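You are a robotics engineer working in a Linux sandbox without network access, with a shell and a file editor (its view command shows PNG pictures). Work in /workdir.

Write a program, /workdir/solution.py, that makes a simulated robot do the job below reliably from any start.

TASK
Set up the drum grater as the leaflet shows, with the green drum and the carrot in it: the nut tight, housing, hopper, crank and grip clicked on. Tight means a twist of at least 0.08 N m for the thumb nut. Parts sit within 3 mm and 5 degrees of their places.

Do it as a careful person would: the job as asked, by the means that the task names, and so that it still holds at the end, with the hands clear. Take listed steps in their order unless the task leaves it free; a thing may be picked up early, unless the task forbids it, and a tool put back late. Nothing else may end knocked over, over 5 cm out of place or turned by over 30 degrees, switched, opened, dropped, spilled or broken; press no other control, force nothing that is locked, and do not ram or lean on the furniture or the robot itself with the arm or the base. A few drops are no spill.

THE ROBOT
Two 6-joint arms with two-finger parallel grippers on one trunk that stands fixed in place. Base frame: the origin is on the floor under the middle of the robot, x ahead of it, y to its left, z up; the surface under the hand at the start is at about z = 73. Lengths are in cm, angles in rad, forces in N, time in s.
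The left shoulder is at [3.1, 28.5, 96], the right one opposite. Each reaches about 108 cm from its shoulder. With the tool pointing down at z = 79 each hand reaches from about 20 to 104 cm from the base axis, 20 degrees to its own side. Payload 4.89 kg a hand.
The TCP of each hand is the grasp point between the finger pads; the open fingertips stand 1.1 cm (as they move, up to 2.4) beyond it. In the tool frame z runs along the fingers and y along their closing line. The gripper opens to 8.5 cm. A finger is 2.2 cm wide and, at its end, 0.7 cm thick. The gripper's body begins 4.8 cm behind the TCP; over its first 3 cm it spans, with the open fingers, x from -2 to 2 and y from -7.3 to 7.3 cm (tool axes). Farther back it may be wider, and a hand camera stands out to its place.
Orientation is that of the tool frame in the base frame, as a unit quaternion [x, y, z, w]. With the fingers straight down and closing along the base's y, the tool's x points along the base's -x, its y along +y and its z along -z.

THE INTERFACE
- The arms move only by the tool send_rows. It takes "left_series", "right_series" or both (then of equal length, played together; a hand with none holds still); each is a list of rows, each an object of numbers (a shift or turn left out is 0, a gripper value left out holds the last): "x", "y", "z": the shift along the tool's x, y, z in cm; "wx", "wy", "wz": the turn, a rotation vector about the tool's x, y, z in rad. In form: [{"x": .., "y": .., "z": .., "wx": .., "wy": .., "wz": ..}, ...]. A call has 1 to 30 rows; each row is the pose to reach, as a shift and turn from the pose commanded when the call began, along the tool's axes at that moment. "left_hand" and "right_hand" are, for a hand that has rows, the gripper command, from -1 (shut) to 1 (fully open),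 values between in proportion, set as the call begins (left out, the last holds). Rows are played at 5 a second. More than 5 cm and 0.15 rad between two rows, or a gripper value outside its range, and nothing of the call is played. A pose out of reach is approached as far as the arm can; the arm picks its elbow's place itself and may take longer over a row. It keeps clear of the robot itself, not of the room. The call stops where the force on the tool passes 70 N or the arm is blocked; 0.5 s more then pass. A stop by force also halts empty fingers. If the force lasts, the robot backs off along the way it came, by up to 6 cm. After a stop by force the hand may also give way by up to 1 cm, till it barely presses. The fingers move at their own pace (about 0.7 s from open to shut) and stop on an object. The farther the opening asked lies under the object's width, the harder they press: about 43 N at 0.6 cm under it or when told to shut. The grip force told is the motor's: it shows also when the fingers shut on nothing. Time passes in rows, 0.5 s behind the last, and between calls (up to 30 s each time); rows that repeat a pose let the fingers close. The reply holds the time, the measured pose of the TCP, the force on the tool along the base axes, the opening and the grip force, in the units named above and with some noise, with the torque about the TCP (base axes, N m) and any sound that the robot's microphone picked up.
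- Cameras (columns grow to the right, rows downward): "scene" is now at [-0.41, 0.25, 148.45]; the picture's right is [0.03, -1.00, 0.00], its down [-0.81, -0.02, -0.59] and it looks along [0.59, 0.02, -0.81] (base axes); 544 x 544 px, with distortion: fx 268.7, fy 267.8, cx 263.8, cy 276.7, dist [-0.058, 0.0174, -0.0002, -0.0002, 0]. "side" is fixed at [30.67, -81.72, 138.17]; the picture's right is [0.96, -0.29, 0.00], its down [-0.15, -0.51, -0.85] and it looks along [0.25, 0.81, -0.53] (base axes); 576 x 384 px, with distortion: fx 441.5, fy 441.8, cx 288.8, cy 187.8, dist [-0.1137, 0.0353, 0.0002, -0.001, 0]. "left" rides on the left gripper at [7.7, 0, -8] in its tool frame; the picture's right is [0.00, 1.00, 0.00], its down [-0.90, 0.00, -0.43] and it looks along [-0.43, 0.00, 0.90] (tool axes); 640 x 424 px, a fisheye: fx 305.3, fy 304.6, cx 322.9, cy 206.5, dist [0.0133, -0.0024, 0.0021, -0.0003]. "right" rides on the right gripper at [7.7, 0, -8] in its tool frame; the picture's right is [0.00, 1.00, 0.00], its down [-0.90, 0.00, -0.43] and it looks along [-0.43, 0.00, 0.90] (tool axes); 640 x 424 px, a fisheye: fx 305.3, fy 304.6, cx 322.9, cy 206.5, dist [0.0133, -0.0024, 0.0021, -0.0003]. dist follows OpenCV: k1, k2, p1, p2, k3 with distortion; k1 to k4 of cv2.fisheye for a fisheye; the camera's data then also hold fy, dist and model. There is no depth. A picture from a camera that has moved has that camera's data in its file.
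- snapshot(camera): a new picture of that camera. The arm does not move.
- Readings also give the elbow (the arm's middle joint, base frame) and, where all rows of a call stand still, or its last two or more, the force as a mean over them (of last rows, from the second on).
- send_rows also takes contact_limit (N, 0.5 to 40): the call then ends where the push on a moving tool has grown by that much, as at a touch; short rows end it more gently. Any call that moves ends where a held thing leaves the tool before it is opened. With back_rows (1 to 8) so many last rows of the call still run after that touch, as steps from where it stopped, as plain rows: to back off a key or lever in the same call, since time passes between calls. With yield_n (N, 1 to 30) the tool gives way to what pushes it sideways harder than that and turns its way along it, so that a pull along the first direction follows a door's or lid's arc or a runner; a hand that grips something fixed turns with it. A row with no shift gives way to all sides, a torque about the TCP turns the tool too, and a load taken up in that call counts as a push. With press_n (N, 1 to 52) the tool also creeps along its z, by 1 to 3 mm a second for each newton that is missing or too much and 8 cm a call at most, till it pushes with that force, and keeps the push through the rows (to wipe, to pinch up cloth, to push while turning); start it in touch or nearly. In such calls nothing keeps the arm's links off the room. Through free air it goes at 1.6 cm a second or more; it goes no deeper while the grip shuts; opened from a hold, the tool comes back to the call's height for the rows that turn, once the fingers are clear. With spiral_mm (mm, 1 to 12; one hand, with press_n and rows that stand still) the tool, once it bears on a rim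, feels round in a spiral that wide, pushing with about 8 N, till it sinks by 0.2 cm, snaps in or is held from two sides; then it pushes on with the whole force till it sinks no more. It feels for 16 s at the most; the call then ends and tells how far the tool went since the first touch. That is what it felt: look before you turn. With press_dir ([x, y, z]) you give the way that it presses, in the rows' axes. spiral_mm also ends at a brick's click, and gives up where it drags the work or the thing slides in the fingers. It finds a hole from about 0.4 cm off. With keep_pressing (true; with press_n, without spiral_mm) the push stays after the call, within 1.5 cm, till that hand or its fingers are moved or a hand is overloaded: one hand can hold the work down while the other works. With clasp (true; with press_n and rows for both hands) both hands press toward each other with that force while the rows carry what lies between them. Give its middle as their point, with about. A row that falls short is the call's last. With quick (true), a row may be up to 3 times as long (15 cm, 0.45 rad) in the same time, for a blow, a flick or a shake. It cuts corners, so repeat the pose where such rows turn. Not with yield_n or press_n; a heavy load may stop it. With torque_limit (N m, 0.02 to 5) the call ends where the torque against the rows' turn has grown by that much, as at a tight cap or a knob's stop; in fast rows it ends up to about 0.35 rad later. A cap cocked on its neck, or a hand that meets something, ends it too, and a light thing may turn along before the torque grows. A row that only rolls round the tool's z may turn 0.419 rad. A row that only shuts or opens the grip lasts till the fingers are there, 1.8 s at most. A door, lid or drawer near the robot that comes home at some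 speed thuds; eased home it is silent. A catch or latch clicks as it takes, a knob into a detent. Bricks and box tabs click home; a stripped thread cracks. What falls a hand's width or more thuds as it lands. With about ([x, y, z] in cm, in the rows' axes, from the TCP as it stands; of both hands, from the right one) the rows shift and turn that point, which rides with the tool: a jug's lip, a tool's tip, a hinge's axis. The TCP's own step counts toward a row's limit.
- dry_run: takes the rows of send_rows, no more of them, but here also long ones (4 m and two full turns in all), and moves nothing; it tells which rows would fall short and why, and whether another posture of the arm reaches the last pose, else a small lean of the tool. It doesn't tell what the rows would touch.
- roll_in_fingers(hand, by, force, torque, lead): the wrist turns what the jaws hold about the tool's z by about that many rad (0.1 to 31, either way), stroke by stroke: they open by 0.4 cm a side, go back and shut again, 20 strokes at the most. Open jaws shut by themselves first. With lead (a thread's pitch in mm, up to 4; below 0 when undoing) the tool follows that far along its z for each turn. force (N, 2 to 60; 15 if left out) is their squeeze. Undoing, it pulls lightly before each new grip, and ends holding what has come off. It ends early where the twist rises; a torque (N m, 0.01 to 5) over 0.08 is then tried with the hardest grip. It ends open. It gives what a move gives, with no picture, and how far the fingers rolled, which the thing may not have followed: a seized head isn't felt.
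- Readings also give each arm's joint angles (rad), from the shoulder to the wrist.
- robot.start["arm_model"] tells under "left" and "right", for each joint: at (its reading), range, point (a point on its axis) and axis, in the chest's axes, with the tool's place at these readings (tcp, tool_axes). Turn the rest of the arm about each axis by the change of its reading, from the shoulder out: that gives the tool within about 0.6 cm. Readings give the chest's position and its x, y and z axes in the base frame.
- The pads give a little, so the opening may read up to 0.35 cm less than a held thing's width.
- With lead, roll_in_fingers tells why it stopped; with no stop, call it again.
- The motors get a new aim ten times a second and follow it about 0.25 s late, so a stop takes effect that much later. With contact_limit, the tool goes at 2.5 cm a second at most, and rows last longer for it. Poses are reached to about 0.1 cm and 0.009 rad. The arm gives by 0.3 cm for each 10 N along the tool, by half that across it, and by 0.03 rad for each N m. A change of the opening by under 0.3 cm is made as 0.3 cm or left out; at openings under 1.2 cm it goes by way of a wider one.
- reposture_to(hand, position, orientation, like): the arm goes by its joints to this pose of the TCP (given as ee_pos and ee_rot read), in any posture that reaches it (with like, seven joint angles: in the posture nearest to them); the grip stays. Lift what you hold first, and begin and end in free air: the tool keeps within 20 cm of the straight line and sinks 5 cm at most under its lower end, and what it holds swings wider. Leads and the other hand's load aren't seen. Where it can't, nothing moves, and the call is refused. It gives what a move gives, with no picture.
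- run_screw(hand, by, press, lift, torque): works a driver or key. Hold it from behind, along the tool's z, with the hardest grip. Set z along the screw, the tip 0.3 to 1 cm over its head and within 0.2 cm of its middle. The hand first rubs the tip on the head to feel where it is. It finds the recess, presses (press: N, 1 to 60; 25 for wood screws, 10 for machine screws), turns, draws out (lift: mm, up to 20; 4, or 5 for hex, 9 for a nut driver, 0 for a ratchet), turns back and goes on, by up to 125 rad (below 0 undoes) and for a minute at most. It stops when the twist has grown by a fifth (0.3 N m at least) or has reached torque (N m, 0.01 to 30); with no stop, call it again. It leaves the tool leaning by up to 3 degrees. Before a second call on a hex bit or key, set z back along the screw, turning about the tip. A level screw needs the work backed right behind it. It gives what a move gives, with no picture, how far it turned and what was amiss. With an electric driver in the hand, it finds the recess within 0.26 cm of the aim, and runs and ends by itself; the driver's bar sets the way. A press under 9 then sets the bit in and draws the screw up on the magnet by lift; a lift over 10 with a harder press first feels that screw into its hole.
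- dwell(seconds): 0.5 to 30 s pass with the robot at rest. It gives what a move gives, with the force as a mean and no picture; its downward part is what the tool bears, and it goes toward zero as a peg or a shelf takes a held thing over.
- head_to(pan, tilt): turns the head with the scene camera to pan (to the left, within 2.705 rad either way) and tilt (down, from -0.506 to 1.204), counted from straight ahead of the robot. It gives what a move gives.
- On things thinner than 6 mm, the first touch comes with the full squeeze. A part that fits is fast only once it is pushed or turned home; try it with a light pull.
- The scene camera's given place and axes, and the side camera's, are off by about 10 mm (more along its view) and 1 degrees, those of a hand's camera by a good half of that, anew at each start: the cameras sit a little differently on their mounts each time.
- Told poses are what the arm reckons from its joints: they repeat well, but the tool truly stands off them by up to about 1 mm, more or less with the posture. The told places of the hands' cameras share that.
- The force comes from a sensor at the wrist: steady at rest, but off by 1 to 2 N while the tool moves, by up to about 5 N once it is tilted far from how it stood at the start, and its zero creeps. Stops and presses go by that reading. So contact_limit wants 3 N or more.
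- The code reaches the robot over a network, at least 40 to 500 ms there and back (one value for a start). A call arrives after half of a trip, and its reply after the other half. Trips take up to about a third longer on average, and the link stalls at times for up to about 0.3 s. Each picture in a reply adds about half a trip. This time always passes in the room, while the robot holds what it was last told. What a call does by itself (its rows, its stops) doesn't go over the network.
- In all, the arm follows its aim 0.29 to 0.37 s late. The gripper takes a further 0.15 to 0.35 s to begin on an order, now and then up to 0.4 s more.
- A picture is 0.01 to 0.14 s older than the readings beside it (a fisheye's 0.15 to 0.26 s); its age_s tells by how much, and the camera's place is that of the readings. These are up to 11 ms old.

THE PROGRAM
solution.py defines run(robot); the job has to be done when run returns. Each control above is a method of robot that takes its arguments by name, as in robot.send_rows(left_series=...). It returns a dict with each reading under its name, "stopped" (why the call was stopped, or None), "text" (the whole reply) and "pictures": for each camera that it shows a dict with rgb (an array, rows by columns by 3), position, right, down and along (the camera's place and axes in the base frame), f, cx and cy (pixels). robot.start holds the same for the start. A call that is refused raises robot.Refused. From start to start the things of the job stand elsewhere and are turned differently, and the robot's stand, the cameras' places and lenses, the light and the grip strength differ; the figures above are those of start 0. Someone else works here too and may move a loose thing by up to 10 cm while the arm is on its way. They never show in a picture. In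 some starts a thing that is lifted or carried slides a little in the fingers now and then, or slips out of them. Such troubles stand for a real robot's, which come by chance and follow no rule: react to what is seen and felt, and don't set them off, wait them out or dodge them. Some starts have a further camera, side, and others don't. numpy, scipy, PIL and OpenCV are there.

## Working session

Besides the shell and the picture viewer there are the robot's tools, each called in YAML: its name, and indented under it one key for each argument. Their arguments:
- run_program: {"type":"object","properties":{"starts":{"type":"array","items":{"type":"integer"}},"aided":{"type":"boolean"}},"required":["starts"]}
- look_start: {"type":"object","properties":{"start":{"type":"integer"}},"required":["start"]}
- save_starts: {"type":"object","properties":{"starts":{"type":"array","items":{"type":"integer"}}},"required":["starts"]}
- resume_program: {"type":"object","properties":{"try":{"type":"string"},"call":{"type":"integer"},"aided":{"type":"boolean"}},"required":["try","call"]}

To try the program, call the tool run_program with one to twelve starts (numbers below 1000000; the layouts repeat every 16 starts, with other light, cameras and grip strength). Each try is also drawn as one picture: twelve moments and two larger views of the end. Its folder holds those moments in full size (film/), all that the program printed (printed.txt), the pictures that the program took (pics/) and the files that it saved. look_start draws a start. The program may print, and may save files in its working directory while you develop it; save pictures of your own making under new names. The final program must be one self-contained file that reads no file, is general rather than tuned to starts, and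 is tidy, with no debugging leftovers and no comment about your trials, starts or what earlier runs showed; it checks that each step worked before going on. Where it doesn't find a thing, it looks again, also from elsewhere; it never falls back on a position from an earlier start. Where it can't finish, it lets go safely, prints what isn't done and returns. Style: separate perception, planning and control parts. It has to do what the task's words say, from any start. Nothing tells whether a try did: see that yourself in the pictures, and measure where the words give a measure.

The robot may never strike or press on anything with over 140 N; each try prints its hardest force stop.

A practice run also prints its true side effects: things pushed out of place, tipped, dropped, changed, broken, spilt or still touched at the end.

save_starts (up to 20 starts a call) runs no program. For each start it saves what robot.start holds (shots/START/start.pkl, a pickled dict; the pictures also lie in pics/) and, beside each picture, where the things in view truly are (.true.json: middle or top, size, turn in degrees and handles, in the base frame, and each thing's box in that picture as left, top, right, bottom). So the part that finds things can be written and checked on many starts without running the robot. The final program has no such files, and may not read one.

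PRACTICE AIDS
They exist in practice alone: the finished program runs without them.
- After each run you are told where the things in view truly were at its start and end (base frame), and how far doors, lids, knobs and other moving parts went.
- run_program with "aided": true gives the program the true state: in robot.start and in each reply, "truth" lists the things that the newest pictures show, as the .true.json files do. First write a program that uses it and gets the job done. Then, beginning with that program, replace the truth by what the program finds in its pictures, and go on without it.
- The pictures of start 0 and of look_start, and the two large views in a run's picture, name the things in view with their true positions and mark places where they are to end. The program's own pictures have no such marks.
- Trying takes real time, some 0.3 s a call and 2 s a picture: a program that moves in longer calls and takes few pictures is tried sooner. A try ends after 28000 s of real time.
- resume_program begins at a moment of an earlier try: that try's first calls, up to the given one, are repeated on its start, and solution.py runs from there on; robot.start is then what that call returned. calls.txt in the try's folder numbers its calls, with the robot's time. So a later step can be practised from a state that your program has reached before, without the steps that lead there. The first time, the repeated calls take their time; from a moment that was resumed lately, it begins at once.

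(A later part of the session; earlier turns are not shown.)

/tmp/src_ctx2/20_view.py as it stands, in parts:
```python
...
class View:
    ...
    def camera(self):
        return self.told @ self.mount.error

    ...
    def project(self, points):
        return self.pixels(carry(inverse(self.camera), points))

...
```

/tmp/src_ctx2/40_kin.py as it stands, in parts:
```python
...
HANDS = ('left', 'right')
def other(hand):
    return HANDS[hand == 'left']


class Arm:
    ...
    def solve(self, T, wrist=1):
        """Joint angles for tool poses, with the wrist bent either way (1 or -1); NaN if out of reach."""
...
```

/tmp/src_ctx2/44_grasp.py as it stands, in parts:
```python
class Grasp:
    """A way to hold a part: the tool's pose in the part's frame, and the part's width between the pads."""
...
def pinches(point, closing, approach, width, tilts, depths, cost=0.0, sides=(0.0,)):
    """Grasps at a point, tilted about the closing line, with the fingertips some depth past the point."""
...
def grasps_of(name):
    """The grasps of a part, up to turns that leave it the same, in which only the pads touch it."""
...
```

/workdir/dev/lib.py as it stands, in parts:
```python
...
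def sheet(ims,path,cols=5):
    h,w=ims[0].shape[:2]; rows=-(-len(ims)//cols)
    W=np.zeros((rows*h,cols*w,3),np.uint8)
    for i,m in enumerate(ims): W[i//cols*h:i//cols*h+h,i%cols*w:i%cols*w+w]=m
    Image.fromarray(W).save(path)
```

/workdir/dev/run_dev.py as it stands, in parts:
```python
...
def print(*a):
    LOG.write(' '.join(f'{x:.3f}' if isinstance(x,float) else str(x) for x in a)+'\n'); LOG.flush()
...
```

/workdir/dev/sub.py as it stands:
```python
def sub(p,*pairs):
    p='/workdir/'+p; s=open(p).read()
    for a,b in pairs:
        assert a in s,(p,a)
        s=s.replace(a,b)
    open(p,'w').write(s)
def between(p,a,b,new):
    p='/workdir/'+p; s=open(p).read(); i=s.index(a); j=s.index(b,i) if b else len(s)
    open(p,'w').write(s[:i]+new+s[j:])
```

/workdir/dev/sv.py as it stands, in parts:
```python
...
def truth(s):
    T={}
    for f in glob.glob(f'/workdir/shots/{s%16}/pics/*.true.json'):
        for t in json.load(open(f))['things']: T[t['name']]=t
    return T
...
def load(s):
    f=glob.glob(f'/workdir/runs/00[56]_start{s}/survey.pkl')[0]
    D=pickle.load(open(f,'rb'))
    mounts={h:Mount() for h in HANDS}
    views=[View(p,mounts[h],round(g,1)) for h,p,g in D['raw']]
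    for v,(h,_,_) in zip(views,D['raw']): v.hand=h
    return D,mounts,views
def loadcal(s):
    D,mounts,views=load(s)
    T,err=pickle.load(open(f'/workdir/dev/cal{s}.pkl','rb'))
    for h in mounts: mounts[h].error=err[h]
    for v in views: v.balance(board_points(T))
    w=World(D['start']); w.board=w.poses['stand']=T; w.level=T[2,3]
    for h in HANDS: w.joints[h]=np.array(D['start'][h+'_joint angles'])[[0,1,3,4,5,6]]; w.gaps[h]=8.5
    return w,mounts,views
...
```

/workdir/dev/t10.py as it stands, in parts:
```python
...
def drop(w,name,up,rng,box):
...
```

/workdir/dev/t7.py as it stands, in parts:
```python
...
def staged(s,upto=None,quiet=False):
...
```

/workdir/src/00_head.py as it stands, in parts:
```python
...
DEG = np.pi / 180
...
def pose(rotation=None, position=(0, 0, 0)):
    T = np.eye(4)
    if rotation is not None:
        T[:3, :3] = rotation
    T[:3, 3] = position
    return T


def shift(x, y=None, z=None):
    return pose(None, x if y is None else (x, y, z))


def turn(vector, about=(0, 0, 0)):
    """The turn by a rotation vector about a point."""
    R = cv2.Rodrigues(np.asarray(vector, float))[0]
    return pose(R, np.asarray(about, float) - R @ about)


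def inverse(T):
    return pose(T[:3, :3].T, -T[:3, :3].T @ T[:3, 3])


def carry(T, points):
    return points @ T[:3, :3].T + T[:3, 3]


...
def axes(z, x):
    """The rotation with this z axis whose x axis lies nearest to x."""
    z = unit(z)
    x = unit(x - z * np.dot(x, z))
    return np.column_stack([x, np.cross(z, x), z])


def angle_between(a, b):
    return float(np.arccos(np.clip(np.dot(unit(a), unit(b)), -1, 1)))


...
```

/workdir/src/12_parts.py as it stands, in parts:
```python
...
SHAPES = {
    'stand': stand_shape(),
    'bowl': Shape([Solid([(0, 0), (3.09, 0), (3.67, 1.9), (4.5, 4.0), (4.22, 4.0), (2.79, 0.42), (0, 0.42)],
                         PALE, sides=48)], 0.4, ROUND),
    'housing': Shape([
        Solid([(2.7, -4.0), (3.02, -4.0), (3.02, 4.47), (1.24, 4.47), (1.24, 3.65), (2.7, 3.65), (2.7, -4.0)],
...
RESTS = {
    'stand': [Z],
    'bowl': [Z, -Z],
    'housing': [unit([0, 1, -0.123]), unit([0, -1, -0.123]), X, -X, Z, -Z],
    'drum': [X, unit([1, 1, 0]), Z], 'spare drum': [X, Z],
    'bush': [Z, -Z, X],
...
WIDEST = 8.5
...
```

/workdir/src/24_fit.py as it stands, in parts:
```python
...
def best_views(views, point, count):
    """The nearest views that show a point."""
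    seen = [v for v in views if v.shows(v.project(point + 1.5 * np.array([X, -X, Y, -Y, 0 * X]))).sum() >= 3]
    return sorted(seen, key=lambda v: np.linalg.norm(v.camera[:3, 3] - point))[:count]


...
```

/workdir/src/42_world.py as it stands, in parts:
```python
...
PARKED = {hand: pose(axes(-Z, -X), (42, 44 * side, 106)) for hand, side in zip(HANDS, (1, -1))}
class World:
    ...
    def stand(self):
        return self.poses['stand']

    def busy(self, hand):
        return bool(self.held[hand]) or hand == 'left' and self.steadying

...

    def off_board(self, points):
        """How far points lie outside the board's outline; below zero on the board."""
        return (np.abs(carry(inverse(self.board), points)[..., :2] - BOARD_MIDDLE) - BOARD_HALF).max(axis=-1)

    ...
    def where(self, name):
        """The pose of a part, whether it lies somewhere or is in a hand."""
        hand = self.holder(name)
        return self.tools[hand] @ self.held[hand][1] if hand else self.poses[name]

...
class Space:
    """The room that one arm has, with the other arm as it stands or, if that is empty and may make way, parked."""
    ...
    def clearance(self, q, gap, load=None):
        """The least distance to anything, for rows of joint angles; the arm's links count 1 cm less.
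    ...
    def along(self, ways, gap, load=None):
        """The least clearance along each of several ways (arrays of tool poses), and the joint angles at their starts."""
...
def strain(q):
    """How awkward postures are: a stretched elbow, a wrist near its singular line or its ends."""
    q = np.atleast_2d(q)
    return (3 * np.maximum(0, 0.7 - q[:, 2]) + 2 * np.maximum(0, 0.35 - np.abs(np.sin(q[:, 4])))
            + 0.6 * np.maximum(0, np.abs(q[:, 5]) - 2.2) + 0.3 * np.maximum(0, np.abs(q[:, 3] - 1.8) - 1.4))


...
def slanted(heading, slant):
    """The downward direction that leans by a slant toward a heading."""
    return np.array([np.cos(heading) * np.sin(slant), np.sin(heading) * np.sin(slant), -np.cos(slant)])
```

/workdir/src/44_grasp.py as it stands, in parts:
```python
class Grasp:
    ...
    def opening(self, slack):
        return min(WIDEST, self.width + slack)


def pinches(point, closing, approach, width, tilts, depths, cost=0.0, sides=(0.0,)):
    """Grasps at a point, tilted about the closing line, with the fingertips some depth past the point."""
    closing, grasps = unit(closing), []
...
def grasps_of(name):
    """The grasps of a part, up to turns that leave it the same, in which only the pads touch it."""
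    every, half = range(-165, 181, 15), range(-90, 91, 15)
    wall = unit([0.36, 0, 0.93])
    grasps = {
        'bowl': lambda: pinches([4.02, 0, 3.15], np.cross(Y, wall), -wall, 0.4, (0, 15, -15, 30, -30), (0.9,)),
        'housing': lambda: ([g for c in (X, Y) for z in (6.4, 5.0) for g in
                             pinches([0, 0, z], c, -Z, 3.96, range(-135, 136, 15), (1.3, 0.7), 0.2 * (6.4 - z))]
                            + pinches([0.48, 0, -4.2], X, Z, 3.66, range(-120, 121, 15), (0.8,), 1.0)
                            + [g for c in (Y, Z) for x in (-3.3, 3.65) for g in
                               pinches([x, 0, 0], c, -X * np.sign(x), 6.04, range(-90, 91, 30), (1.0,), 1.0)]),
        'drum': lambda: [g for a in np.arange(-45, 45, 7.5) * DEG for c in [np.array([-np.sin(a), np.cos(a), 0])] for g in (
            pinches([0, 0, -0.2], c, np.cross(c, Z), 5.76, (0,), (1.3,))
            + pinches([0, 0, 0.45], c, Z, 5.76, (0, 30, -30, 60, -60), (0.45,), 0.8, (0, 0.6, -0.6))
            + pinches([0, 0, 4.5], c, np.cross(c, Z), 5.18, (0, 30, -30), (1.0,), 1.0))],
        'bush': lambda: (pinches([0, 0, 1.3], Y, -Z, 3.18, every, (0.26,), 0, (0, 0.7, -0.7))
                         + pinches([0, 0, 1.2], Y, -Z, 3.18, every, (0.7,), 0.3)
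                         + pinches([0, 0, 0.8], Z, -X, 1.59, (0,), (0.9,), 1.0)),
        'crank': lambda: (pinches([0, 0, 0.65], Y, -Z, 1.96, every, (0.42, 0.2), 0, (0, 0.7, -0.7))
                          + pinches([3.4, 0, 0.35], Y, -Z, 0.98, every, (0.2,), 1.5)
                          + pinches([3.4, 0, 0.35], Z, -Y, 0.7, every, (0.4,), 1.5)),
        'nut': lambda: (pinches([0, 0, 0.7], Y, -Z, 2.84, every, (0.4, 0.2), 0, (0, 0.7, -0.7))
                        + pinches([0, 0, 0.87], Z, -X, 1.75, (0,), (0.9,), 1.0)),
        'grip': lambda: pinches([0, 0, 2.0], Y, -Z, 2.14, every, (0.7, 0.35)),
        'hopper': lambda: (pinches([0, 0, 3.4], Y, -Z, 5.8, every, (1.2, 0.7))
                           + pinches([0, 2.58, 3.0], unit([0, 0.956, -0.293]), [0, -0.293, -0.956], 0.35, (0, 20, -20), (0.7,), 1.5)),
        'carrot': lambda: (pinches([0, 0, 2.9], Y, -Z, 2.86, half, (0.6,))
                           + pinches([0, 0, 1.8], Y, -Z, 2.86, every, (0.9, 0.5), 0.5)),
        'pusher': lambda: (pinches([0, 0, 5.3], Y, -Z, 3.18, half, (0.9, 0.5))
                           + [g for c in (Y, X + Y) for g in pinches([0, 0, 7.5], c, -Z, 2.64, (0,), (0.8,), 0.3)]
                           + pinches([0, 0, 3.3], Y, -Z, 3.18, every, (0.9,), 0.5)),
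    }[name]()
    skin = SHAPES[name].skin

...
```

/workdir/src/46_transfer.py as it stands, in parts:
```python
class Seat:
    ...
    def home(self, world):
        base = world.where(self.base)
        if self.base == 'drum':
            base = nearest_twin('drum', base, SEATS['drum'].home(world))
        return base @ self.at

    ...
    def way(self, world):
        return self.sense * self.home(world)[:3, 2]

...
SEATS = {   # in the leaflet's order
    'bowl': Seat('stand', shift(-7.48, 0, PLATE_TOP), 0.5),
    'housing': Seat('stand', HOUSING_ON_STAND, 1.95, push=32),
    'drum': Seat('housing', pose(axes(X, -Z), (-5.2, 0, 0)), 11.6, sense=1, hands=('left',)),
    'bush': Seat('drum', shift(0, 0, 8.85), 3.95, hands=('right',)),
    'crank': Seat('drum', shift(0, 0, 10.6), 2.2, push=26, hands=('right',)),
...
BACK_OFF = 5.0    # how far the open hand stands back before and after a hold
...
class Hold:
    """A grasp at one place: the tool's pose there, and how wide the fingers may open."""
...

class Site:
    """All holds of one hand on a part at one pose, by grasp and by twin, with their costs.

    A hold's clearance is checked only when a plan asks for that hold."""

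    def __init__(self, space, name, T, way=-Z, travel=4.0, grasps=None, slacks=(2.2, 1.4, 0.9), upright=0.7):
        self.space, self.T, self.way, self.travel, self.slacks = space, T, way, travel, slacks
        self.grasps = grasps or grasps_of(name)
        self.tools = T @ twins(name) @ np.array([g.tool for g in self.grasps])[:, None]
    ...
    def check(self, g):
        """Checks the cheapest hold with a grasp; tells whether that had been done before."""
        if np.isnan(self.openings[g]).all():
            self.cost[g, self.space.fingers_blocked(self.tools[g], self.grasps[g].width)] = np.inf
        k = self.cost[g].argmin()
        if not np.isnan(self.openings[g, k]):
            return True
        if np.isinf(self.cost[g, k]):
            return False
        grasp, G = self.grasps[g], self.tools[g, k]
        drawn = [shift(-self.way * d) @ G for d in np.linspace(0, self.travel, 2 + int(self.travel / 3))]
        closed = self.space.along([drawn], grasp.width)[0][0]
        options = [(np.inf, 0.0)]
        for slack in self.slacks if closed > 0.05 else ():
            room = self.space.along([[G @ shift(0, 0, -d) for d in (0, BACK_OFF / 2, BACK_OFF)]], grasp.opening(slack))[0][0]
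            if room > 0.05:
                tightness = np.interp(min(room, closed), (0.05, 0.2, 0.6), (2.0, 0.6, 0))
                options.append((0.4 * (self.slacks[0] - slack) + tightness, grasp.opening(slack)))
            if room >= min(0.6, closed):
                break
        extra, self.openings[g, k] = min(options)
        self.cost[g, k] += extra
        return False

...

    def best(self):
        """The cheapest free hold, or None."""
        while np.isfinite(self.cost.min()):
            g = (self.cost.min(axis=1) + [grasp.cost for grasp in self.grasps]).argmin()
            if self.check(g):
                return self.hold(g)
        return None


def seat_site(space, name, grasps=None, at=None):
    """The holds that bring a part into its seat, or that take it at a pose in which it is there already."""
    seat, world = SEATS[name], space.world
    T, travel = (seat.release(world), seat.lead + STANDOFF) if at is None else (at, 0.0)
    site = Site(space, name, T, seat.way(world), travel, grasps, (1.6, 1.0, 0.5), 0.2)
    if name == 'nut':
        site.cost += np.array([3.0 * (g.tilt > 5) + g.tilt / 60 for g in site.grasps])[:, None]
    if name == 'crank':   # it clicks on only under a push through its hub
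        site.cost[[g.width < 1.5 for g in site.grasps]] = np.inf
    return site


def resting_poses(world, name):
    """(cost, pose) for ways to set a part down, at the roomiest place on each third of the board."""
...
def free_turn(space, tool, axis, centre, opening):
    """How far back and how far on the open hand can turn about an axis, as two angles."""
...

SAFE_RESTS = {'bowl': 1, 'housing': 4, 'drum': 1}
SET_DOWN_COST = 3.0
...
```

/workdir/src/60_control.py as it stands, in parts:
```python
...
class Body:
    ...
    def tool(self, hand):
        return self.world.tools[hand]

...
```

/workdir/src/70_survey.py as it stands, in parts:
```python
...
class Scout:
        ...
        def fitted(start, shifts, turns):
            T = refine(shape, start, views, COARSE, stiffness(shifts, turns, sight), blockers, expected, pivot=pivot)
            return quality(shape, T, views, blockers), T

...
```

```bash
cd /workdir; cat > /tmp/a.py <<'E'
exec(open('/workdir/dev/sv.py').read())
ims=[]
for s in (1,3,6,8,11,13):
    w,mounts,views=loadcal(s); P=pickle.load(open(f'dev/inv{s}.pkl','rb')); T=P['carrot']; c=carry(T,SHAPES['carrot'].centre)
    print(s,T[:3,2],truth(s)['carrot piece'])
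    for v in (best_views(views,c,4)*4)[:4]:
        p=v.project(c); k=240/(5.0*v.focal[0]/np.linalg.norm(v.camera[:3,3]-c))
        M=np.array([[k,0,120-k*p[0]],[0,k,120-k*p[1]]]); im=cv2.warpAffine(v.rgb,M,(240,240),flags=cv2.INTER_CUBIC)
        q=v.project(carry(T,Z*4.2))@M[:,:2].T+M[:,2]; cv2.circle(im,(int(q[0]),int(q[1])),3,(0,0,255),-1); ims.append(im[::-1,::-1])
sheet(ims,'/tmp/a.png',8)
E
OPENBLAS_NUM_THREADS=1 python3 /tmp/a.py
```

```text
1 [-0.01  -0.019  1.   ] {'name': 'carrot piece', 'centre': [65.2, 38.8, 76.0], 'size': [2.9, 2.9, 3.6], 'yaw': 52.0, 'tilt': 0, 'foot_top_z': [74.2, 77.8], 'box': [490, 177, 517, 204]}
3 [-0.007 -0.008  1.   ] {'name': 'carrot piece', 'centre': [61.4, 10.2, 76.0], 'size': [2.9, 2.9, 3.6], 'yaw': -144.0, 'tilt': 0, 'foot_top_z': [74.2, 77.8], 'box': [290, 134, 318, 165]}
6 [1.    0.018 0.015] {'name': 'carrot piece', 'centre': [88.9, -4.8, 74.4], 'size': [2.9, 2.9, 3.6], 'yaw': -89.0, 'tilt': 90, 'foot_top_z': [72.4, 76.4], 'box': [249, 302, 268, 327]}
8 [-1.     0.001 -0.018] {'name': 'carrot piece', 'centre': [83.8, -22.0, 74.4], 'size': [2.9, 2.9, 3.6], 'yaw': 90.0, 'tilt': 90, 'foot_top_z': [72.7, 76.1], 'box': [119, 281, 140, 307]}
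11 [-1.     0.026 -0.015] {'name': 'carrot piece', 'centre': [95.0, -2.7, 74.4], 'size': [2.9, 2.9, 3.6], 'yaw': 88.0, 'tilt': 90, 'foot_top_z': [72.7, 76.1]}
13 [ 0.993 -0.114  0.01 ] {'name': 'carrot piece', 'centre': [94.3, 31.3, 74.4], 'size': [2.9, 2.9, 3.6], 'yaw': 84.0, 'tilt': 90, 'foot_top_z': [72.7, 76.1], 'box': [420, 348, 443, 373]}
```

View /tmp/a.png

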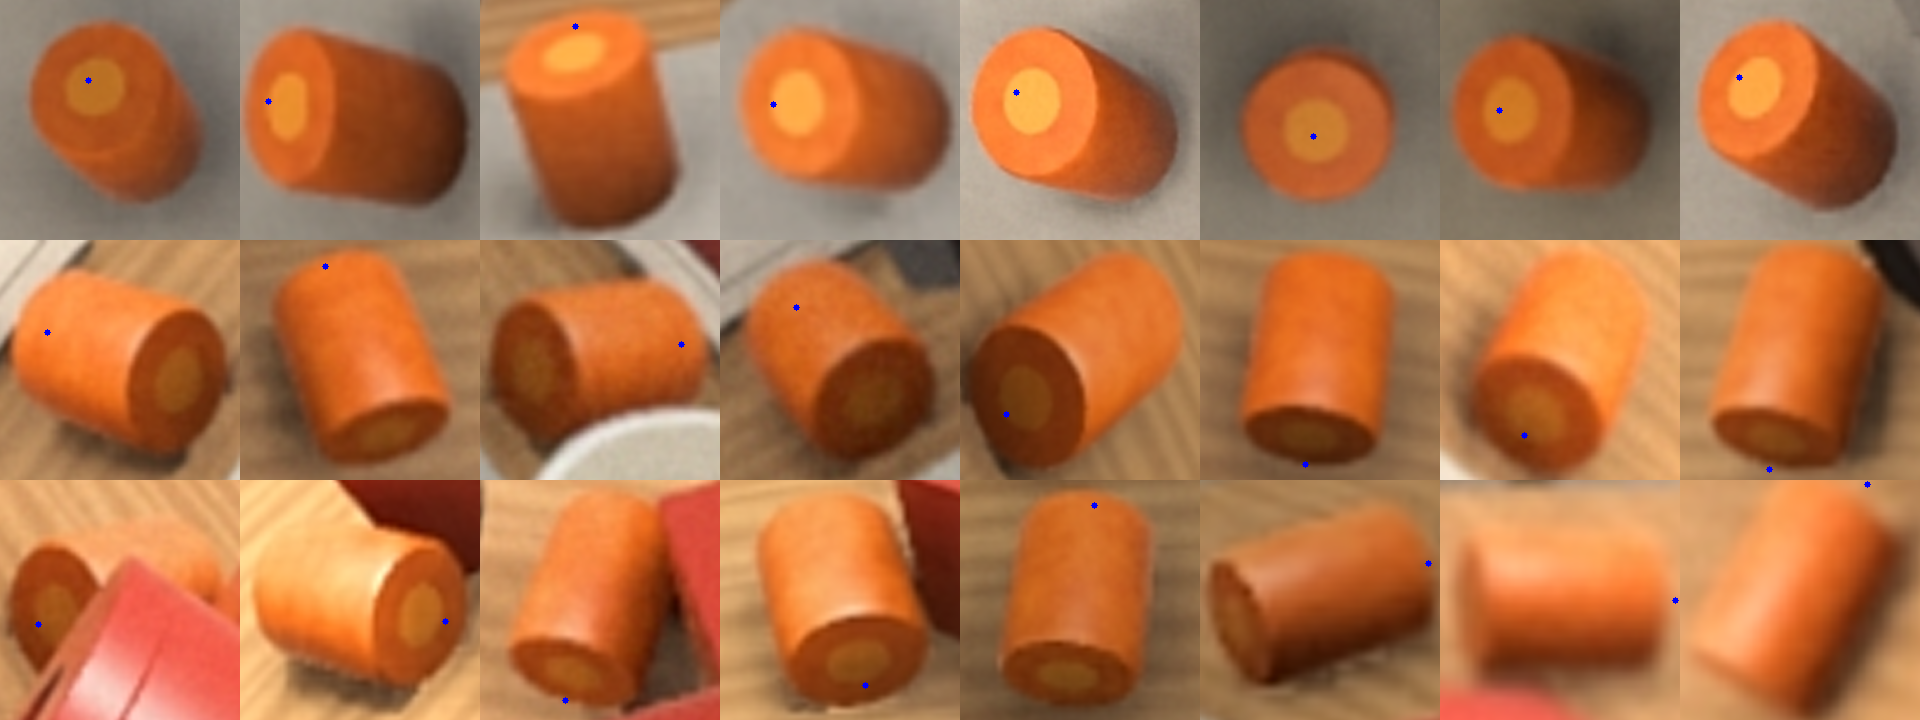

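```bash
cd /workdir; cat src/40_kin.py; cat > /tmp/a.py <<'E'
exec(open('/workdir/dev/t7.py').read().split("if __name__")[0])
w=staged(5,'crank',True)
for n,T in w.poses.items(): print(n,T[:3,3],carry(inverse(w.board),T[:3,3]))
for name in ('crank',):
  sp=Space(w,'right',[name],making_way=True)
  for label,site in (('seat',seat_site(sp,name)),('pick',Site(sp,name,w.poses[name])),('pickL',Site(Space(w,'left',[name],making_way=True),name,w.poses[name]))):
    c0=site.cost.min(axis=1).copy()
    for g in range(len(site.grasps)):
        while np.isfinite(site.cost[g].min()) and not site.check(g): pass
    print(label,[(g.tilt,round(g.tool[0,2],1),round(g.tool[2,3],1),round(a,1),round(c,1)) for g,a,c in zip(site.grasps,c0,site.cost.min(axis=1)) if np.isfinite(a) and g.width>1.5])
E
OPENBLAS_NUM_THREADS=1 python3 /tmp/a.py | sed 's/np.float64//g'
```

```text
# ---------------------------------------------------------------- planning

HANDS = ('left', 'right')


def other(hand):
    return HANDS[hand == 'left']


class Arm:
    """The kinematics of one six-joint arm. The left arm is the right one's mirror image."""

    def __init__(self, start, hand):
        model = start['arm_model'][hand]
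        used = [0, 1, 3, 4, 5, 6]
        self.mirror = np.array([1.0, 1.0 if hand == 'right' else -1.0, 1.0])
        points = np.array(model['point'])[used] * self.mirror
        across = np.array([-np.sin(model['at'][0]), np.cos(model['at'][0]), 0])
        self.base = points[0] + np.array(start['chest position']) * self.mirror
        self.upper, self.fore = (np.linalg.norm(np.cross(points[i + 1] - points[i], across)) for i in (1, 2))
        self.aside = (points[4] - points[0]) @ across
        tcp, tool_z = np.array(model['tcp']) * self.mirror, np.array(model['tool_axes'][2]) * self.mirror
        self.hand = (tcp - points[4]) @ tool_z
        self.wrist = np.linalg.norm(tcp - self.hand * tool_z - points[4])
        self.low, self.high = np.array(model['range'])[used].T

    def forward(self, q):
        """For rows of joint angles, the tool's poses and the points where the links meet."""
        q = np.atleast_2d(q)
        c, s = np.cos(q[:, 0]), np.sin(q[:, 0])
        ahead, across = np.column_stack([c, s, 0 * c]), np.column_stack([-s, c, 0 * c])

        def leaning(angle):
            return ahead * np.sin(angle)[:, None] + Z * np.cos(angle)[:, None]

        elbow = self.base + self.upper * leaning(q[:, 1])
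        end = elbow + self.fore * leaning(q[:, 1] + q[:, 2])
        link = leaning(q[:, 1] + q[:, 2] - q[:, 3] + np.pi / 2)
        first = end + self.aside * across
        second = first + self.wrist * link
        z = across * np.cos(q[:, 4:5]) + np.cross(across, link) * np.sin(q[:, 4:5])
        x = -link * np.cos(q[:, 5:6]) - np.cross(z, link) * np.sin(q[:, 5:6])
        T = np.zeros((len(q), 4, 4))
        T[:, :3, 0], T[:, :3, 2], T[:, :3, 3] = x * self.mirror, z * self.mirror, (second + self.hand * z) * self.mirror
        T[:, :3, 1], T[:, 3, 3] = np.cross(T[:, :3, 2], T[:, :3, 0]), 1
        return T, np.stack([self.base + 0 * elbow, elbow, end, first, second], axis=1) * self.mirror

    def solve(self, T, wrist=1):
        """Joint angles for tool poses, with the wrist bent either way (1 or -1); NaN if out of reach."""
        T = np.reshape(T, (-1, 4, 4))
        x, z = T[:, :3, 0] * self.mirror, T[:, :3, 2] * self.mirror
        second = T[:, :3, 3] * self.mirror - self.hand * z - self.base
        with np.errstate(invalid='ignore', divide='ignore'):
            pan = np.arctan2(second[:, 1], second[:, 0]) - np.arcsin(self.aside / np.hypot(second[:, 0], second[:, 1]))
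            c, s = np.cos(pan), np.sin(pan)
            ahead, across = np.column_stack([c, s, 0 * c]), np.column_stack([-s, c, 0 * c])
            link = np.cross(z, across)
            link *= wrist / np.linalg.norm(link, axis=1, keepdims=True)
            first = second - self.wrist * link
            out, up = np.sum(first * ahead, axis=1), first[:, 2]
            elbow = np.arccos((out ** 2 + up ** 2 - self.upper ** 2 - self.fore ** 2) / (2 * self.upper * self.fore))
            lift = np.arctan2(out, up) - np.arctan2(self.fore * np.sin(elbow), self.upper + self.fore * np.cos(elbow))
            pitch = lift + elbow - np.arctan2(-link[:, 2], np.sum(link * ahead, axis=1))
            pitch = (pitch - self.low[3]) % (2 * np.pi) + self.low[3]
            bend = wrist * np.arccos(np.clip(np.sum(z * across, axis=1), -1, 1))
            roll = np.arctan2(-np.sum(x * np.cross(z, link), axis=1), -np.sum(x * link, axis=1))
            q = np.column_stack([pan, lift, elbow, pitch, bend, roll])
            spare = np.array([0.05, 0.05, 0.2, 0.05, 0.05, 0.05])
            q[~np.all((q > self.low + spare) & (q < self.high - spare), axis=1)] = np.nan
        return q
stand [76.655  3.073 74.076] [-0.  0.  0.]
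leaflet [71.773 36.956 72.782] [-27.384  20.549  -1.194]
housing [76.299  3.446 86.275] [-0.48  0.   12.2 ]
bowl [71.356  8.359 75.674] [-7.48  0.    1.62]
drum [72.617  7.117 86.26 ] [-5.68  0.   12.2 ]
spare drum [38.456 18.586 77.913] [-37.993 -15.989   3.93 ]
hopper [ 97.065 -14.459  74.042] [26.831  1.994 -0.109]
pusher [57.708 22.17  74.157] [-26.9     0.146   0.158]
carrot [48.586 32.382 73.839] [-40.572   0.938  -0.12 ]
crank [ 89.739 -16.356  74.987] [22.986 -4.522  0.84 ]
nut [ 82.67  -15.357  74.086] [17.272 -8.805 -0.049]
grip [86.776 -6.218 75.198] [13.73   0.565  1.084]
bush [78.884  0.869 86.285] [ 3.17  0.   12.2 ]
pot [131.124 -10.283  72.984] [48.  29.  -1.2]
seat [(165, (0.3), (-1.3), (0.5), (inf)), (165, (0.3), (-1.3), (0.5), (inf)), (165, (0.3), (-1.1), (0.5), (inf)), (165, (0.3), (-1.1), (0.5), (inf)), (165, (0.3), (-1.5), (0.5), (inf)), (165, (0.3), (-1.5), (0.5), (inf)), (165, (0.3), (-1.5), (0.5), (inf)), (165, (0.3), (-1.5), (0.5), (inf)), (165, (0.3), (-1.3), (0.5), (inf)), (165, (0.3), (-1.3), (0.5), (inf)), (165, (0.3), (-1.7), (0.5), (inf)), (165, (0.3), (-1.7), (0.5), (inf)), (150, (0.5), (-1.1), (0.3), (inf)), (150, (0.5), (-1.1), (0.3), (inf)), (150, (0.5), (-0.7), (0.3), (inf)), (150, (0.5), (-0.7), (0.3), (inf)), (150, (0.5), (-1.4), (0.3), (inf)), (150, (0.5), (-1.4), (0.3), (inf)), (150, (0.5), (-1.3), (0.3), (inf)), (150, (0.5), (-1.3), (0.3), (inf)), (150, (0.5), (-0.9), (0.3), (inf)), (150, (0.5), (-0.9), (0.3), (inf)), (150, (0.5), (-1.6), (0.3), (inf)), (150, (0.5), (-1.6), (0.3), (inf)), (135, (0.7), (-0.8), (0.2), (inf)), (135, (0.7), (-0.8), (0.3), (inf)), (135, (0.7), (-0.3), (0.2), (inf)), (135, (0.7), (-0.3), (0.3), (inf)), (135, (0.7), (-1.3), (0.2), (inf)), (135, (0.7), (-1.3), (0.3), (inf)), (135, (0.7), (-0.9), (0.2), (inf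)), (135, (0.7), (-0.9), (0.3), (inf)), (135, (0.7), (-0.4), (0.2), (inf)), (135, (0.7), (-0.4), (0.3), (inf)), (135, (0.7), (-1.4), (0.2), (inf)), (135, (0.7), (-1.4), (0.3), (inf)), (120, (0.9), (-0.4), (0.2), (inf)), (120, (0.9), (-0.4), (0.2), (inf)), (120, (0.9), (0.3), (0.2), (inf)), (120, (0.9), (0.3), (0.2), (inf)), (120, (0.9), (-1.0), (0.2), (inf)), (120, (0.9), (-1.0), (0.2), (inf)), (120, (0.9), (-0.5), (0.2), (inf)), (120, (0.9), (-0.5), (0.2), (inf)), (120, (0.9), (0.1), (0.2), (inf)), (120, (0.9), (0.1), (0.2), (inf)), (120, (0.9), (-1.1), (0.2), (inf)), (120, (0.9), (-1.1), (0.2), (inf)), (105, (1.0), (0.1), (0.1), (inf)), (105, (1.0), (0.1), (0.2), (inf)), (105, (1.0), (0.8), (0.1), (inf)), (105, (1.0), (0.8), (0.2), (inf)), (105, (1.0), (-0.5), (0.1), (inf)), (105, (1.0), (-0.5), (0.2), (inf)), (105, (1.0), (0.1), (0.1), (inf)), (105, (1.0), (0.1), (0.2), (inf)), (105, (1.0), (0.8), (0.1), (inf)), (105, (1.0), (0.8), (0.2), (inf)), (105, (1.0), (-0.6), (0.1), (inf)), (105, (1.0), (-0.6), (0.2), (inf)), (90, (1.0), (0.7), (0.1), (inf)), (90, (1.0), (0.7), (0.2), (inf)), (90, (1.0), (1.4), (0.1), (inf)), (90, (1.0), (1.4), (0.2), (inf)), (90, (1.0), (-0.0), (0.1), (inf)), (90, (1.0), (-0.0), (0.2), (inf)), (90, (1.0), (0.7), (0.1), (inf)), (90, (1.0), (0.7), (0.2), (inf)), (90, (1.0), (1.4), (0.1), (inf)), (90, (1.0), (1.4), (0.2), (inf)), (90, (1.0), (-0.0), (0.1), (inf)), (90, (1.0), (-0.0), (0.2), (inf)), (75, (1.0), (1.2), (0.5), (inf)), (75, (1.0), (1.2), (0.5), (inf)), (75, (1.0), (1.8), (0.5), (1.0)), (75, (1.0), (1.8), (0.6), (1.0)), (75, (1.0), (0.5), (0.4), (inf)), (75, (1.0), (0.5), (0.5), (inf)), (75, (1.0), (1.2), (0.5), (inf)), (75, (1.0), (1.2), (0.5), (inf)), (75, (1.0), (1.9), (0.6), (0.9)), (75, (1.0), (1.9), (0.6), (1.0)), (75, (1.0), (0.5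), (0.5), (inf)), (75, (1.0), (0.5), (0.5), (inf)), (60, (0.9), (1.7), (1.4), (inf)), (60, (0.9), (1.7), (1.4), (inf)), (60, (0.9), (2.3), (1.5), (inf)), (60, (0.9), (2.3), (1.6), (inf)), (60, (0.9), (1.0), (1.3), (inf)), (60, (0.9), (1.0), (1.4), (inf)), (60, (0.9), (1.8), (1.4), (inf)), (60, (0.9), (1.8), (1.5), (inf)), (60, (0.9), (2.4), (1.5), (inf)), (60, (0.9), (2.4), (1.6), (inf)), (60, (0.9), (1.2), (1.3), (inf)), (60, (0.9), (1.2), (1.4), (inf))]
pick [(75, (1.0), (1.8), (1.1), (inf)), (75, (1.0), (1.9), (1.1), (inf)), (60, (0.9), (1.7), (0.7), (inf)), (60, (0.9), (2.3), (0.7), (inf)), (60, (0.9), (1.0), (0.7), (inf)), (60, (0.9), (1.8), (0.7), (inf)), (60, (0.9), (2.4), (0.7), (inf)), (60, (0.9), (1.2), (0.7), (inf)), (45, (0.7), (2.1), (0.4), (inf)), (45, (0.7), (2.1), (0.4), (inf)), (45, (0.7), (2.6), (0.4), (inf)), (45, (0.7), (2.6), (0.4), (inf)), (45, (0.7), (1.6), (0.4), (inf)), (45, (0.7), (1.6), (0.4), (inf)), (45, (0.7), (2.2), (0.4), (inf)), (45, (0.7), (2.2), (0.4), (inf)), (45, (0.7), (2.7), (0.4), (inf)), (45, (0.7), (2.7), (0.4), (inf)), (45, (0.7), (1.7), (0.4), (inf)), (45, (0.7), (1.7), (0.4), (inf)), (30, (0.5), (2.4), (0.2), (inf)), (30, (0.5), (2.4), (0.3), (inf)), (30, (0.5), (2.7), (0.2), (inf)), (30, (0.5), (2.7), (0.3), (inf)), (30, (0.5), (2.0), (0.2), (inf)), (30, (0.5), (2.0), (0.3), (inf)), (30, (0.5), (2.6), (0.2), (inf)), (30, (0.5), (2.6), (0.3), (inf)), (30, (0.5), (2.9), (0.2), (inf)), (30, (0.5), (2.9), (0.3), (inf)), (30, (0.5), (2.2), (0.2), (inf)), (30, (0.5), (2.2), (0.3), (inf)), (15, (0.3), (2.6), (0.2), (0.2)), (15, (0.3), (2.6), (0.2), (0.2)), (15, (0.3), (2.8), (0.2), (0.7)), (15, (0.3), (2.8), (0.2), (0.8)), (15, (0.3), (2.4), (0.2), (0.2)), (15, (0.3), (2.4), (0.2), (0.2)), (15, (0.3), (2.8), (0.2), (0.2)), (15, (0.3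), (2.8), (0.2), (0.2)), (15, (0.3), (3.0), (0.2), (0.7)), (15, (0.3), (3.0), (0.2), (0.8)), (15, (0.3), (2.6), (0.2), (0.2)), (15, (0.3), (2.6), (0.2), (0.2)), (0, (0.0), (2.7), (0.3), (0.6)), (0, (0.0), (2.7), (0.3), (0.6)), (0, (0.0), (2.9), (0.3), (0.6)), (0, (0.0), (2.9), (0.3), (0.6)), (15, (-0.3), (2.6), (1.5), (inf)), (15, (-0.3), (2.6), (1.6), (inf)), (15, (-0.3), (2.8), (1.4), (inf)), (15, (-0.3), (2.8), (1.5), (inf)), (15, (-0.3), (3.0), (1.4), (inf)), (15, (-0.3), (3.0), (1.5), (inf))]
pickL [(60, (0.9), (1.7), (1.1), (inf)), (60, (0.9), (2.3), (1.1), (inf)), (60, (0.9), (1.0), (1.1), (inf)), (60, (0.9), (1.8), (1.1), (inf)), (60, (0.9), (2.4), (1.1), (inf)), (60, (0.9), (1.2), (1.1), (inf)), (45, (0.7), (2.1), (0.3), (inf)), (45, (0.7), (2.1), (0.9), (inf)), (45, (0.7), (2.6), (0.3), (inf)), (45, (0.7), (2.6), (0.9), (inf)), (45, (0.7), (1.6), (0.3), (inf)), (45, (0.7), (1.6), (0.9), (inf)), (45, (0.7), (2.2), (0.3), (inf)), (45, (0.7), (2.2), (0.9), (inf)), (45, (0.7), (2.7), (0.3), (inf)), (45, (0.7), (2.7), (0.9), (inf)), (45, (0.7), (1.7), (0.3), (inf)), (45, (0.7), (1.7), (0.9), (inf)), (30, (0.5), (2.4), (0.8), (inf)), (30, (0.5), (2.4), (1.4), (inf)), (30, (0.5), (2.7), (1.0), (inf)), (30, (0.5), (2.7), (1.6), (inf)), (30, (0.5), (2.0), (0.7), (inf)), (30, (0.5), (2.0), (1.2), (inf)), (30, (0.5), (2.6), (0.8), (inf)), (30, (0.5), (2.6), (1.3), (inf)), (30, (0.5), (2.9), (1.0), (inf)), (30, (0.5), (2.9), (1.5), (inf)), (30, (0.5), (2.2), (0.6), (inf)), (30, (0.5), (2.2), (1.2), (inf))]
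```

```bash
cd /workdir; grep -n "#130" runs/013_start18/log.txt | cut -c1-400; cat > /tmp/e.py <<'E'
exec(open('/workdir/dev/sub.py').read())
between('src/46_transfer.py','    def best(self):','def seat_site','''    def holds(self):
        """(cost, hold) for the free holds, the cheapest first; of grasps that are much alike only the best."""
        extra = np.array([grasp.cost for grasp in self.grasps])
        while np.isfinite((self.cost.min(axis=1) + extra).min()):
            g = (self.cost.min(axis=1) + extra).argmin()
            if self.check(g):
                yield self.cost[g].min() + extra[g], self.hold(g)
                extra[[self.grasps[g].resembles(grasp) for grasp in self.grasps]] = np.inf

    def best(self):
        """The cheapest free hold, or None."""
        return next(self.holds(), (np.inf, None))[1]


''')
sub('src/46_transfer.py',('''    if name == 'nut':
        site.cost += np.array([3.0 * (g.tilt > 5) + g.tilt / 60 for g in site.grasps])[:, None]
''','''    if name == 'nut':   # the farther the hand can turn it, the better
        reach = np.isfinite(site.cost).mean(axis=1)
        site.cost += (np.array([2.0 * (g.tilt > 5) for g in site.grasps]) + 0.8 / (reach + 0.01) - 0.8)[:, None]
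'''))
between('src/46_transfer.py',"SAFE_RESTS = ",None,'''SAFE_RESTS = {'bowl': 1, 'housing': 4, 'drum': 1, 'bush': 2, 'crank': 1, 'nut': 2}
SET_DOWN_COST, HANDOVER_COST = 3.0, 4.0


def plan_handover(world, name, giver, grasp):
    """How the other hand can take a part over for its seat: (cost, the giver's hold, the taker's hold), or None."""
    taker, opening = other(giver), grasp.opening(1.0)
    seating = seat_site(Space(world, taker, [name], making_way=True), name)
    wanted = [Grasp(hold.grasp.tool, hold.grasp.width, hold.grasp.tilt, cost) for cost, hold in itertools.islice(seating.holds(), 6)]
    spot = carry(world.board, np.array([-4.0, -14.0, 24.0]))
    heading = (65 if giver == 'right' else -65) * DEG
    options = []
    for slant, roll in itertools.product((45, 75, 10), (0, 90, 180, 270)):
        tool = pose(axes(slanted(heading, slant * DEG), X), spot) @ turn(Z * roll * DEG)
        effort = strain(world.arms[giver].solve(tool))[0]
        if not wanted or not effort < 1.0:
            continue
        show = Hold(giver, grasp, tool, opening, tool @ inverse(grasp.tool))
        site = Site(Space(world.posed(show), taker, [name]), name, show.part, travel=0.0, grasps=wanted, slacks=(1.6, 1.0), upright=0.2)
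        site.cost[site.tools[..., :3, 2] @ tool[:3, 2] > 0.35] = np.inf
        cost, take = next(site.holds(), (np.inf, None))
        if take:
            away = [[tool @ shift(0, 0, -d) for d in (0, BACK_OFF / 2, BACK_OFF)]]
            room = Space(world.posed(take), giver, [name]).along(away, opening)[0][0]
            if room > 0.2:
                options.append((cost + effort + tightness(room), show, take))
    return min(options, key=lambda option: option[0], default=None)


class Routes:
    """The ways in which a part can get from where it lies to its seat: directly, by setting it down, or from hand to hand.

    A place is (cost of stopping there, {hand: site}). Costs start as hopeful guesses and are checked as routes use them."""

    def __init__(self, world, name):
        self.world, self.name = world, name
        self.spaces = {hand: Space(world, hand, [name], making_way=True) for hand in HANDS if not world.busy(hand)}
        self.grasp_costs = np.array([g.cost for g in grasps_of(name)])
        self.places = [self.place(0, world.poses[name]),
                       (0, {hand: seat_site(self.spaces[hand], name) for hand in SEATS[name].hands})]
        self.givers = [other(hand) for hand in SEATS[name].hands if other(hand) in self.spaces]
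        self.handovers, self.handed_from = {}, {}

    def place(self, stop, T):
        return stop, {hand: Site(space, self.name, T) for hand, space in self.spaces.items()}

    def add_stops(self):
        self.places += [self.place(SET_DOWN_COST + extra, T) for extra, T in resting_poses(self.world, self.name)]

    def handover(self, giver, grasp):
        if (giver, grasp) not in self.handovers:
            self.handovers[giver, grasp] = plan_handover(self.world, self.name, giver, grasp) if len(self.handovers) < 16 else None
        return self.handovers[giver, grasp]

    def check_handover(self, i):
        """Finds the hold by which to take the part from a place in order to hand it over."""
        options = [(np.inf, None)]
        for giver in self.givers:
            for cost, hold in itertools.islice(self.places[i][1][giver].holds(), 5):
                if self.handover(giver, hold.grasp):
                    options.append((cost + HANDOVER_COST + self.handover(giver, hold.grasp)[0], hold))
                    break
        self.handed_from[i] = min(options, key=lambda option: option[0])

    def cheapest(self):
        """The cheapest route's cost and its first move: the hold to take the part by, and where to leave it.

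        That is a hold to set it down by, 'seat' or 'other hand'."""
        while True:
            costs = np.array([[sites[hand].cost.min(axis=1) if hand in sites else self.grasp_costs + np.inf for hand in HANDS]
                              for _, sites in self.places])
            takes = costs + self.grasp_costs
            moves = takes.reshape(len(costs), 1, -1) + costs.reshape(len(costs), -1)
            lengths = moves.min(axis=2) + [stop for stop, _ in self.places]
            handed = takes[:, [hand in self.givers for hand in HANDS]].min(axis=(1, 2), initial=np.inf) + HANDOVER_COST + 1
            for i, (cost, _) in self.handed_from.items():
                handed[i] = cost
            by_hand = handed < lengths[:, 1]
            lengths[by_hand, 1] = handed[by_hand]
            totals, before = dijkstra(np.where(np.isfinite(lengths), lengths + 1e-6, 0), indices=0, return_predecessors=True)
            if not np.isfinite(totals[1]):
                return np.inf, None, None
            checked, to = True, 1
            while to:
                i = before[to]
                if to == 1 and by_hand[i]:
                    if i not in self.handed_from:
                        checked = False
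                        self.check_handover(i)
                    move = self.handed_from[i][1], 'other hand'
                else:
                    hand, g = divmod(moves[i, to].argmin(), len(self.grasp_costs))
                    take, leave = (self.places[k][1][HANDS[hand]] for k in (i, to))
                    checked = all([take.check(g), leave.check(g), checked])
                    move = take.hold(g), 'seat' if to == 1 else leave.hold(g)
                to = i
            if checked:
                return totals[1], *move


def plan_transfer(world, name):
    """The cost of bringing a loose part to its seat, the hold to take it by, and where to leave it."""
    routes = Routes(world, name)
    plan = routes.cheapest()
    if plan[0] > SET_DOWN_COST + 2 and any(site.best() for site in routes.places[0][1].values()):
        routes.add_stops()
        plan = routes.cheapest()
    return plan
''')
sub('src/46_transfer.py',('''                tightness = np.interp(min(room, closed), (0.05, 0.2, 0.6), (2.0, 0.6, 0))
                options.append((0.4 * (self.slacks[0] - slack) + tightness, grasp.opening(slack)))''','''                options.append((0.4 * (self.slacks[0] - slack) + tightness(min(room, closed)), grasp.opening(slack)))'''),
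('''class Site:''','''def tightness(room):
    """The cost of moving with so little clearance."""
    return np.interp(room, (0.05, 0.2, 0.6), (2.0, 0.6, 0))


class Site:'''))
sub('src/44_grasp.py',('''        return min(WIDEST, self.width + slack)
''','''        return min(WIDEST, self.width + slack)

    def resembles(self, grasp):
        return self.width == grasp.width and angle_between(self.tool[:3, 2], grasp.tool[:3, 2]) < 20 * DEG
'''),
("""        'bowl': lambda: pinches([4.02, 0, 3.15], np.cross(Y, wall), -wall, 0.4, (0, 15, -15, 30, -30), (0.9,)),""",
"""        'bowl': lambda: (pinches([4.02, 0, 3.15], np.cross(Y, wall), -wall, 0.4, (0, 15, -15, 30, -30), (0.9,))
                         + pinches([0, 0, 0.9], Y, Z, 7.0, (0, 15, -15), (0.5,), 3.0)),"""),
("""                         + pinches([0, 0, 0.8], Z, -X, 1.59, (0,), (0.9,), 1.0)),""",
"""                         + pinches([0, 0, 0.35], Y, Z, 2.3, (0, 15, -15), (0.3,), 0.5)
                         + pinches([0, 0, 0.8], Z, -X, 1.59, (0,), (0.9,), 1.0)),"""),
("""                           + pinches([0, 2.58, 3.0]""","""                           + pinches([0, 0, 0.6], Y, Z, 4.68, range(-60, 61, 15), (0.5,), 0.5)
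                           + pinches([0, 2.58, 3.0]"""))
sub('src/42_world.py',('''    def off_board(self''','''    def posed(self, hold):
        """A copy of the world in which a hand has a hold."""
        world = copy.copy(self)
        world.joints = {**self.joints, hold.hand: self.arms[hold.hand].solve(hold.tool)[0]}
        world.gaps = {**self.gaps, hold.hand: hold.grasp.width}
        return world

    def off_board(self'''))
E
python3 /tmp/e.py; cat > dev/t7.py <<'E'
exec(open('/workdir/dev/sv.py').read())
def desc(p):
    if p[1] is None: return 'NONE'
    h=p[1]; to=p[2] if isinstance(p[2],str) else 'down(up%s)'%np.round(p[2].part[2,:3],1)
    return f'c{p[0]:.1f} {h.hand[0]}{h.grasp.tilt}w{h.grasp.width:.1f}>{to}'
def full(w,n):
    """follows a plan to the seat"""
    out=[]; T=w.poses[n]; st=w.steadying; t=time.time(); h=None
    for k in range(4):
        p=plan_transfer(w,n)
        if p[0]>9 and w.steadying:
            w.steadying=False; p=plan_transfer(w,n); out.append('(free)')
        out.append(desc(p))
        if p[1] is None: break
        if p[2]=='seat': h=p[1]; break
        if p[2]=='other hand':
            c,show,h=plan_handover(w,n,p[1].hand,p[1].grasp); out.append(f'{h.hand[0]}{h.grasp.tilt}w{h.grasp.width:.1f} o{h.opening:.1f} c{c:.1f} ang{angle_between(show.tool[:3,2],h.tool[:3,2])/DEG:.0f}'); break
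        w.poses[n]=p[2].part
    w.steadying=st
    if h: h=seat_site(Space(w,h.hand,[n],making_way=True),n,[h.grasp]).best()
    if h and n=='nut': out.append(str(np.round(free_turn(Space(w,'right',['nut']),shift(-SEATS[n].way(w))@h.tool,SEATS[n].way(w),SEATS[n].home(w)[:3,3],h.opening),1)))
    w.poses[n]=T
    return ' '.join(out)+f' {time.time()-t:.0f}s',h
def staged(s,upto=None,quiet=False):
    w,mounts,views=loadcal(s); w.poses=pickle.load(open(f'dev/inv{s}.pkl','rb'))
    w.poses['pot']=w.stand@shift(48,29,-1.2)
    for h in HANDS: w.joints[h]=w.arms[h].solve(PARKED[h])[0]; w.tools[h]=PARKED[h]
    out=[]
    for n in SEATS:
        if n=='hopper': w.steadying=False
        if n==upto: return w
        if n=='drum' or not quiet:
            d,h=full(w,n); out.append(f'{n} {d}')
        if n=='drum':
            w.steadying=True; w.tools['left']=h.tool; w.joints['left']=w.arms['left'].solve(h.tool)[0]; w.gaps['left']=5.7
        w.poses[n]=SEATS[n].home(w); w.fitted.append(n)
    print(s,' | '.join(out),flush=True)
if __name__=='__main__':
    for s in map(int,sys.argv[1:]): staged(s)
E
python3 - <<'E'
exec(open('/workdir/dev/sub.py').read())
between('dev/t10.py','def desc()',None,'''if __name__=='__main__':
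  for name in sys.argv[2:]:
    for s in map(int,sys.argv[1].split(',')):
        w=staged(s,name,True); rng=np.random.default_rng(s)
        for up in RESTS[name]:
            out=[]
            for k in range(2):
                w.poses[name]=drop(w,name,up,rng,((-30,30),(-18,10))); out.append(full(w,name)[0])
            print(name,s,np.round(up,1),' | '.join(out),flush=True)
''')
E
export OPENBLAS_NUM_THREADS=1; (timeout 550 python3 dev/t10.py 1 bush crank nut bowl hopper > /tmp/o1.txt 2>&1 &  timeout 550 python3 dev/t7.py 5 > /tmp/o2.txt 2>&1; wait); cat /tmp/o1.txt /tmp/o2.txt
```

```text
175:  #130 t289  l18 contact_limit=5 F [-1.7  0.4  0.3] M [ 0.04 -0.01 -0.07] gap 5.640 P [-5.85 -0.01 12.75]  stopped in row 18 (left hand): TOUCH (hand on the other arm) 
bush 1 [0. 0. 1.] c2.4 r15w3.2>seat 4s | c1.6 r0w3.2>seat 3s
bush 1 [-0. -0. -1.] (free) c7.0 l0w2.3>other hand r90w3.2 o4.8 c2.5 ang90 10s | (free) c7.0 l0w2.3>other hand r90w3.2 o4.8 c2.5 ang90 11s
bush 1 [1. 0. 0.] c2.4 r90w3.2>seat 2s | (free) c2.4 r90w3.2>seat 3s
crank 1 [0. 0. 1.] c1.8 r15w2.0>seat 1s | (free) c5.5 l0w2.0>down(up[0. 0. 1.]) c1.7 r0w2.0>seat 4s
crank 1 [-0.1  1.   0. ] (free) c7.4 l0w0.7>other hand r0w2.0 o3.6 c1.4 ang90 1s | (free) c8.3 l0w0.7>other hand r0w2.0 o3.6 c1.4 ang90 1s
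crank 1 [-0.1 -1.   0. ] (free) c7.0 l180w0.7>other hand r90w2.0 o3.6 c1.0 ang90 1s | (free) c7.0 l180w0.7>other hand r90w2.0 o3.6 c1.0 ang90 1s
crank 1 [ 0.3  0.  -1. ] (free) c6.7 l165w1.0>other hand r90w2.0 o3.6 c1.1 ang105 3s | (free) c6.9 l150w1.0>other hand r90w2.0 o3.6 c1.3 ang120 3s
nut 1 [0. 0. 1.] c4.1 r15w2.8>seat [-2.   1.2] 8s | c1.4 r0w2.8>seat [-1.9  3.5] 1s
nut 1 [-0. -0. -1.] (free) c8.3 l180w2.8>other hand r90w2.8 o4.4 c4.3 ang90 [-1.3  1.4] 7s | (free) c8.3 l180w2.8>other hand r90w2.8 o4.4 c4.3 ang90 [-1.3  1.4] 8s
nut 1 [1. 0. 0.] c3.4 r75w2.8>seat [-0.5  1.6] 1s | (free) c3.3 r90w2.8>seat [-1.3  1.4] 5s
bowl 1 [0. 0. 1.] c0.3 l0w0.4>seat 0s | c0.3 l0w0.4>seat 0s
bowl 1 [-0. -0. -1.] c7.8 l15w7.0>other hand r30w0.4 o2.0 c0.6 ang130 1s | c7.9 l0w7.0>other hand r30w0.4 o2.0 c0.8 ang144 1s
hopper 1 [0. 0. 1.] c0.2 l0w5.8>seat 0s | c0.2 l0w5.8>seat 0s
hopper 1 [-0. -0. -1.] c5.3 l0w4.7>other hand r30w5.8 o7.4 c0.7 ang150 1s | c5.3 l0w4.7>other hand r30w5.8 o7.4 c0.7 ang150 1s
hopper 1 [1.  0.  0.2] c0.4 r60w5.8>seat 0s | c1.4 l90w5.8>seat 1s
5 bowl c0.3 l0w0.4>seat 0s | housing c6.6 r30w3.7>other hand l60w4.0 o5.6 c0.8 ang116 3s | drum c0.7 l0w5.8>seat 2s | bush c2.6 r30w3.2>seat 1s | crank (free) c12.3 r0w2.0>down(up[0. 0. 1.]) c8.0 l0w1.0>other hand r90w2.0 o3.6 c1.1 ang90 7s | nut c6.3 r45w2.8>seat [-1.   0.3] 3s | grip c5.9 r105w2.1>down(up[1. 0. 0.]) c1.5 r60w2.1>seat 4s | hopper c0.5 r30w5.8>seat 0s | carrot c1.7 l0w2.9>seat 6s | pusher c0.4 l0w3.2>seat 1s
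```

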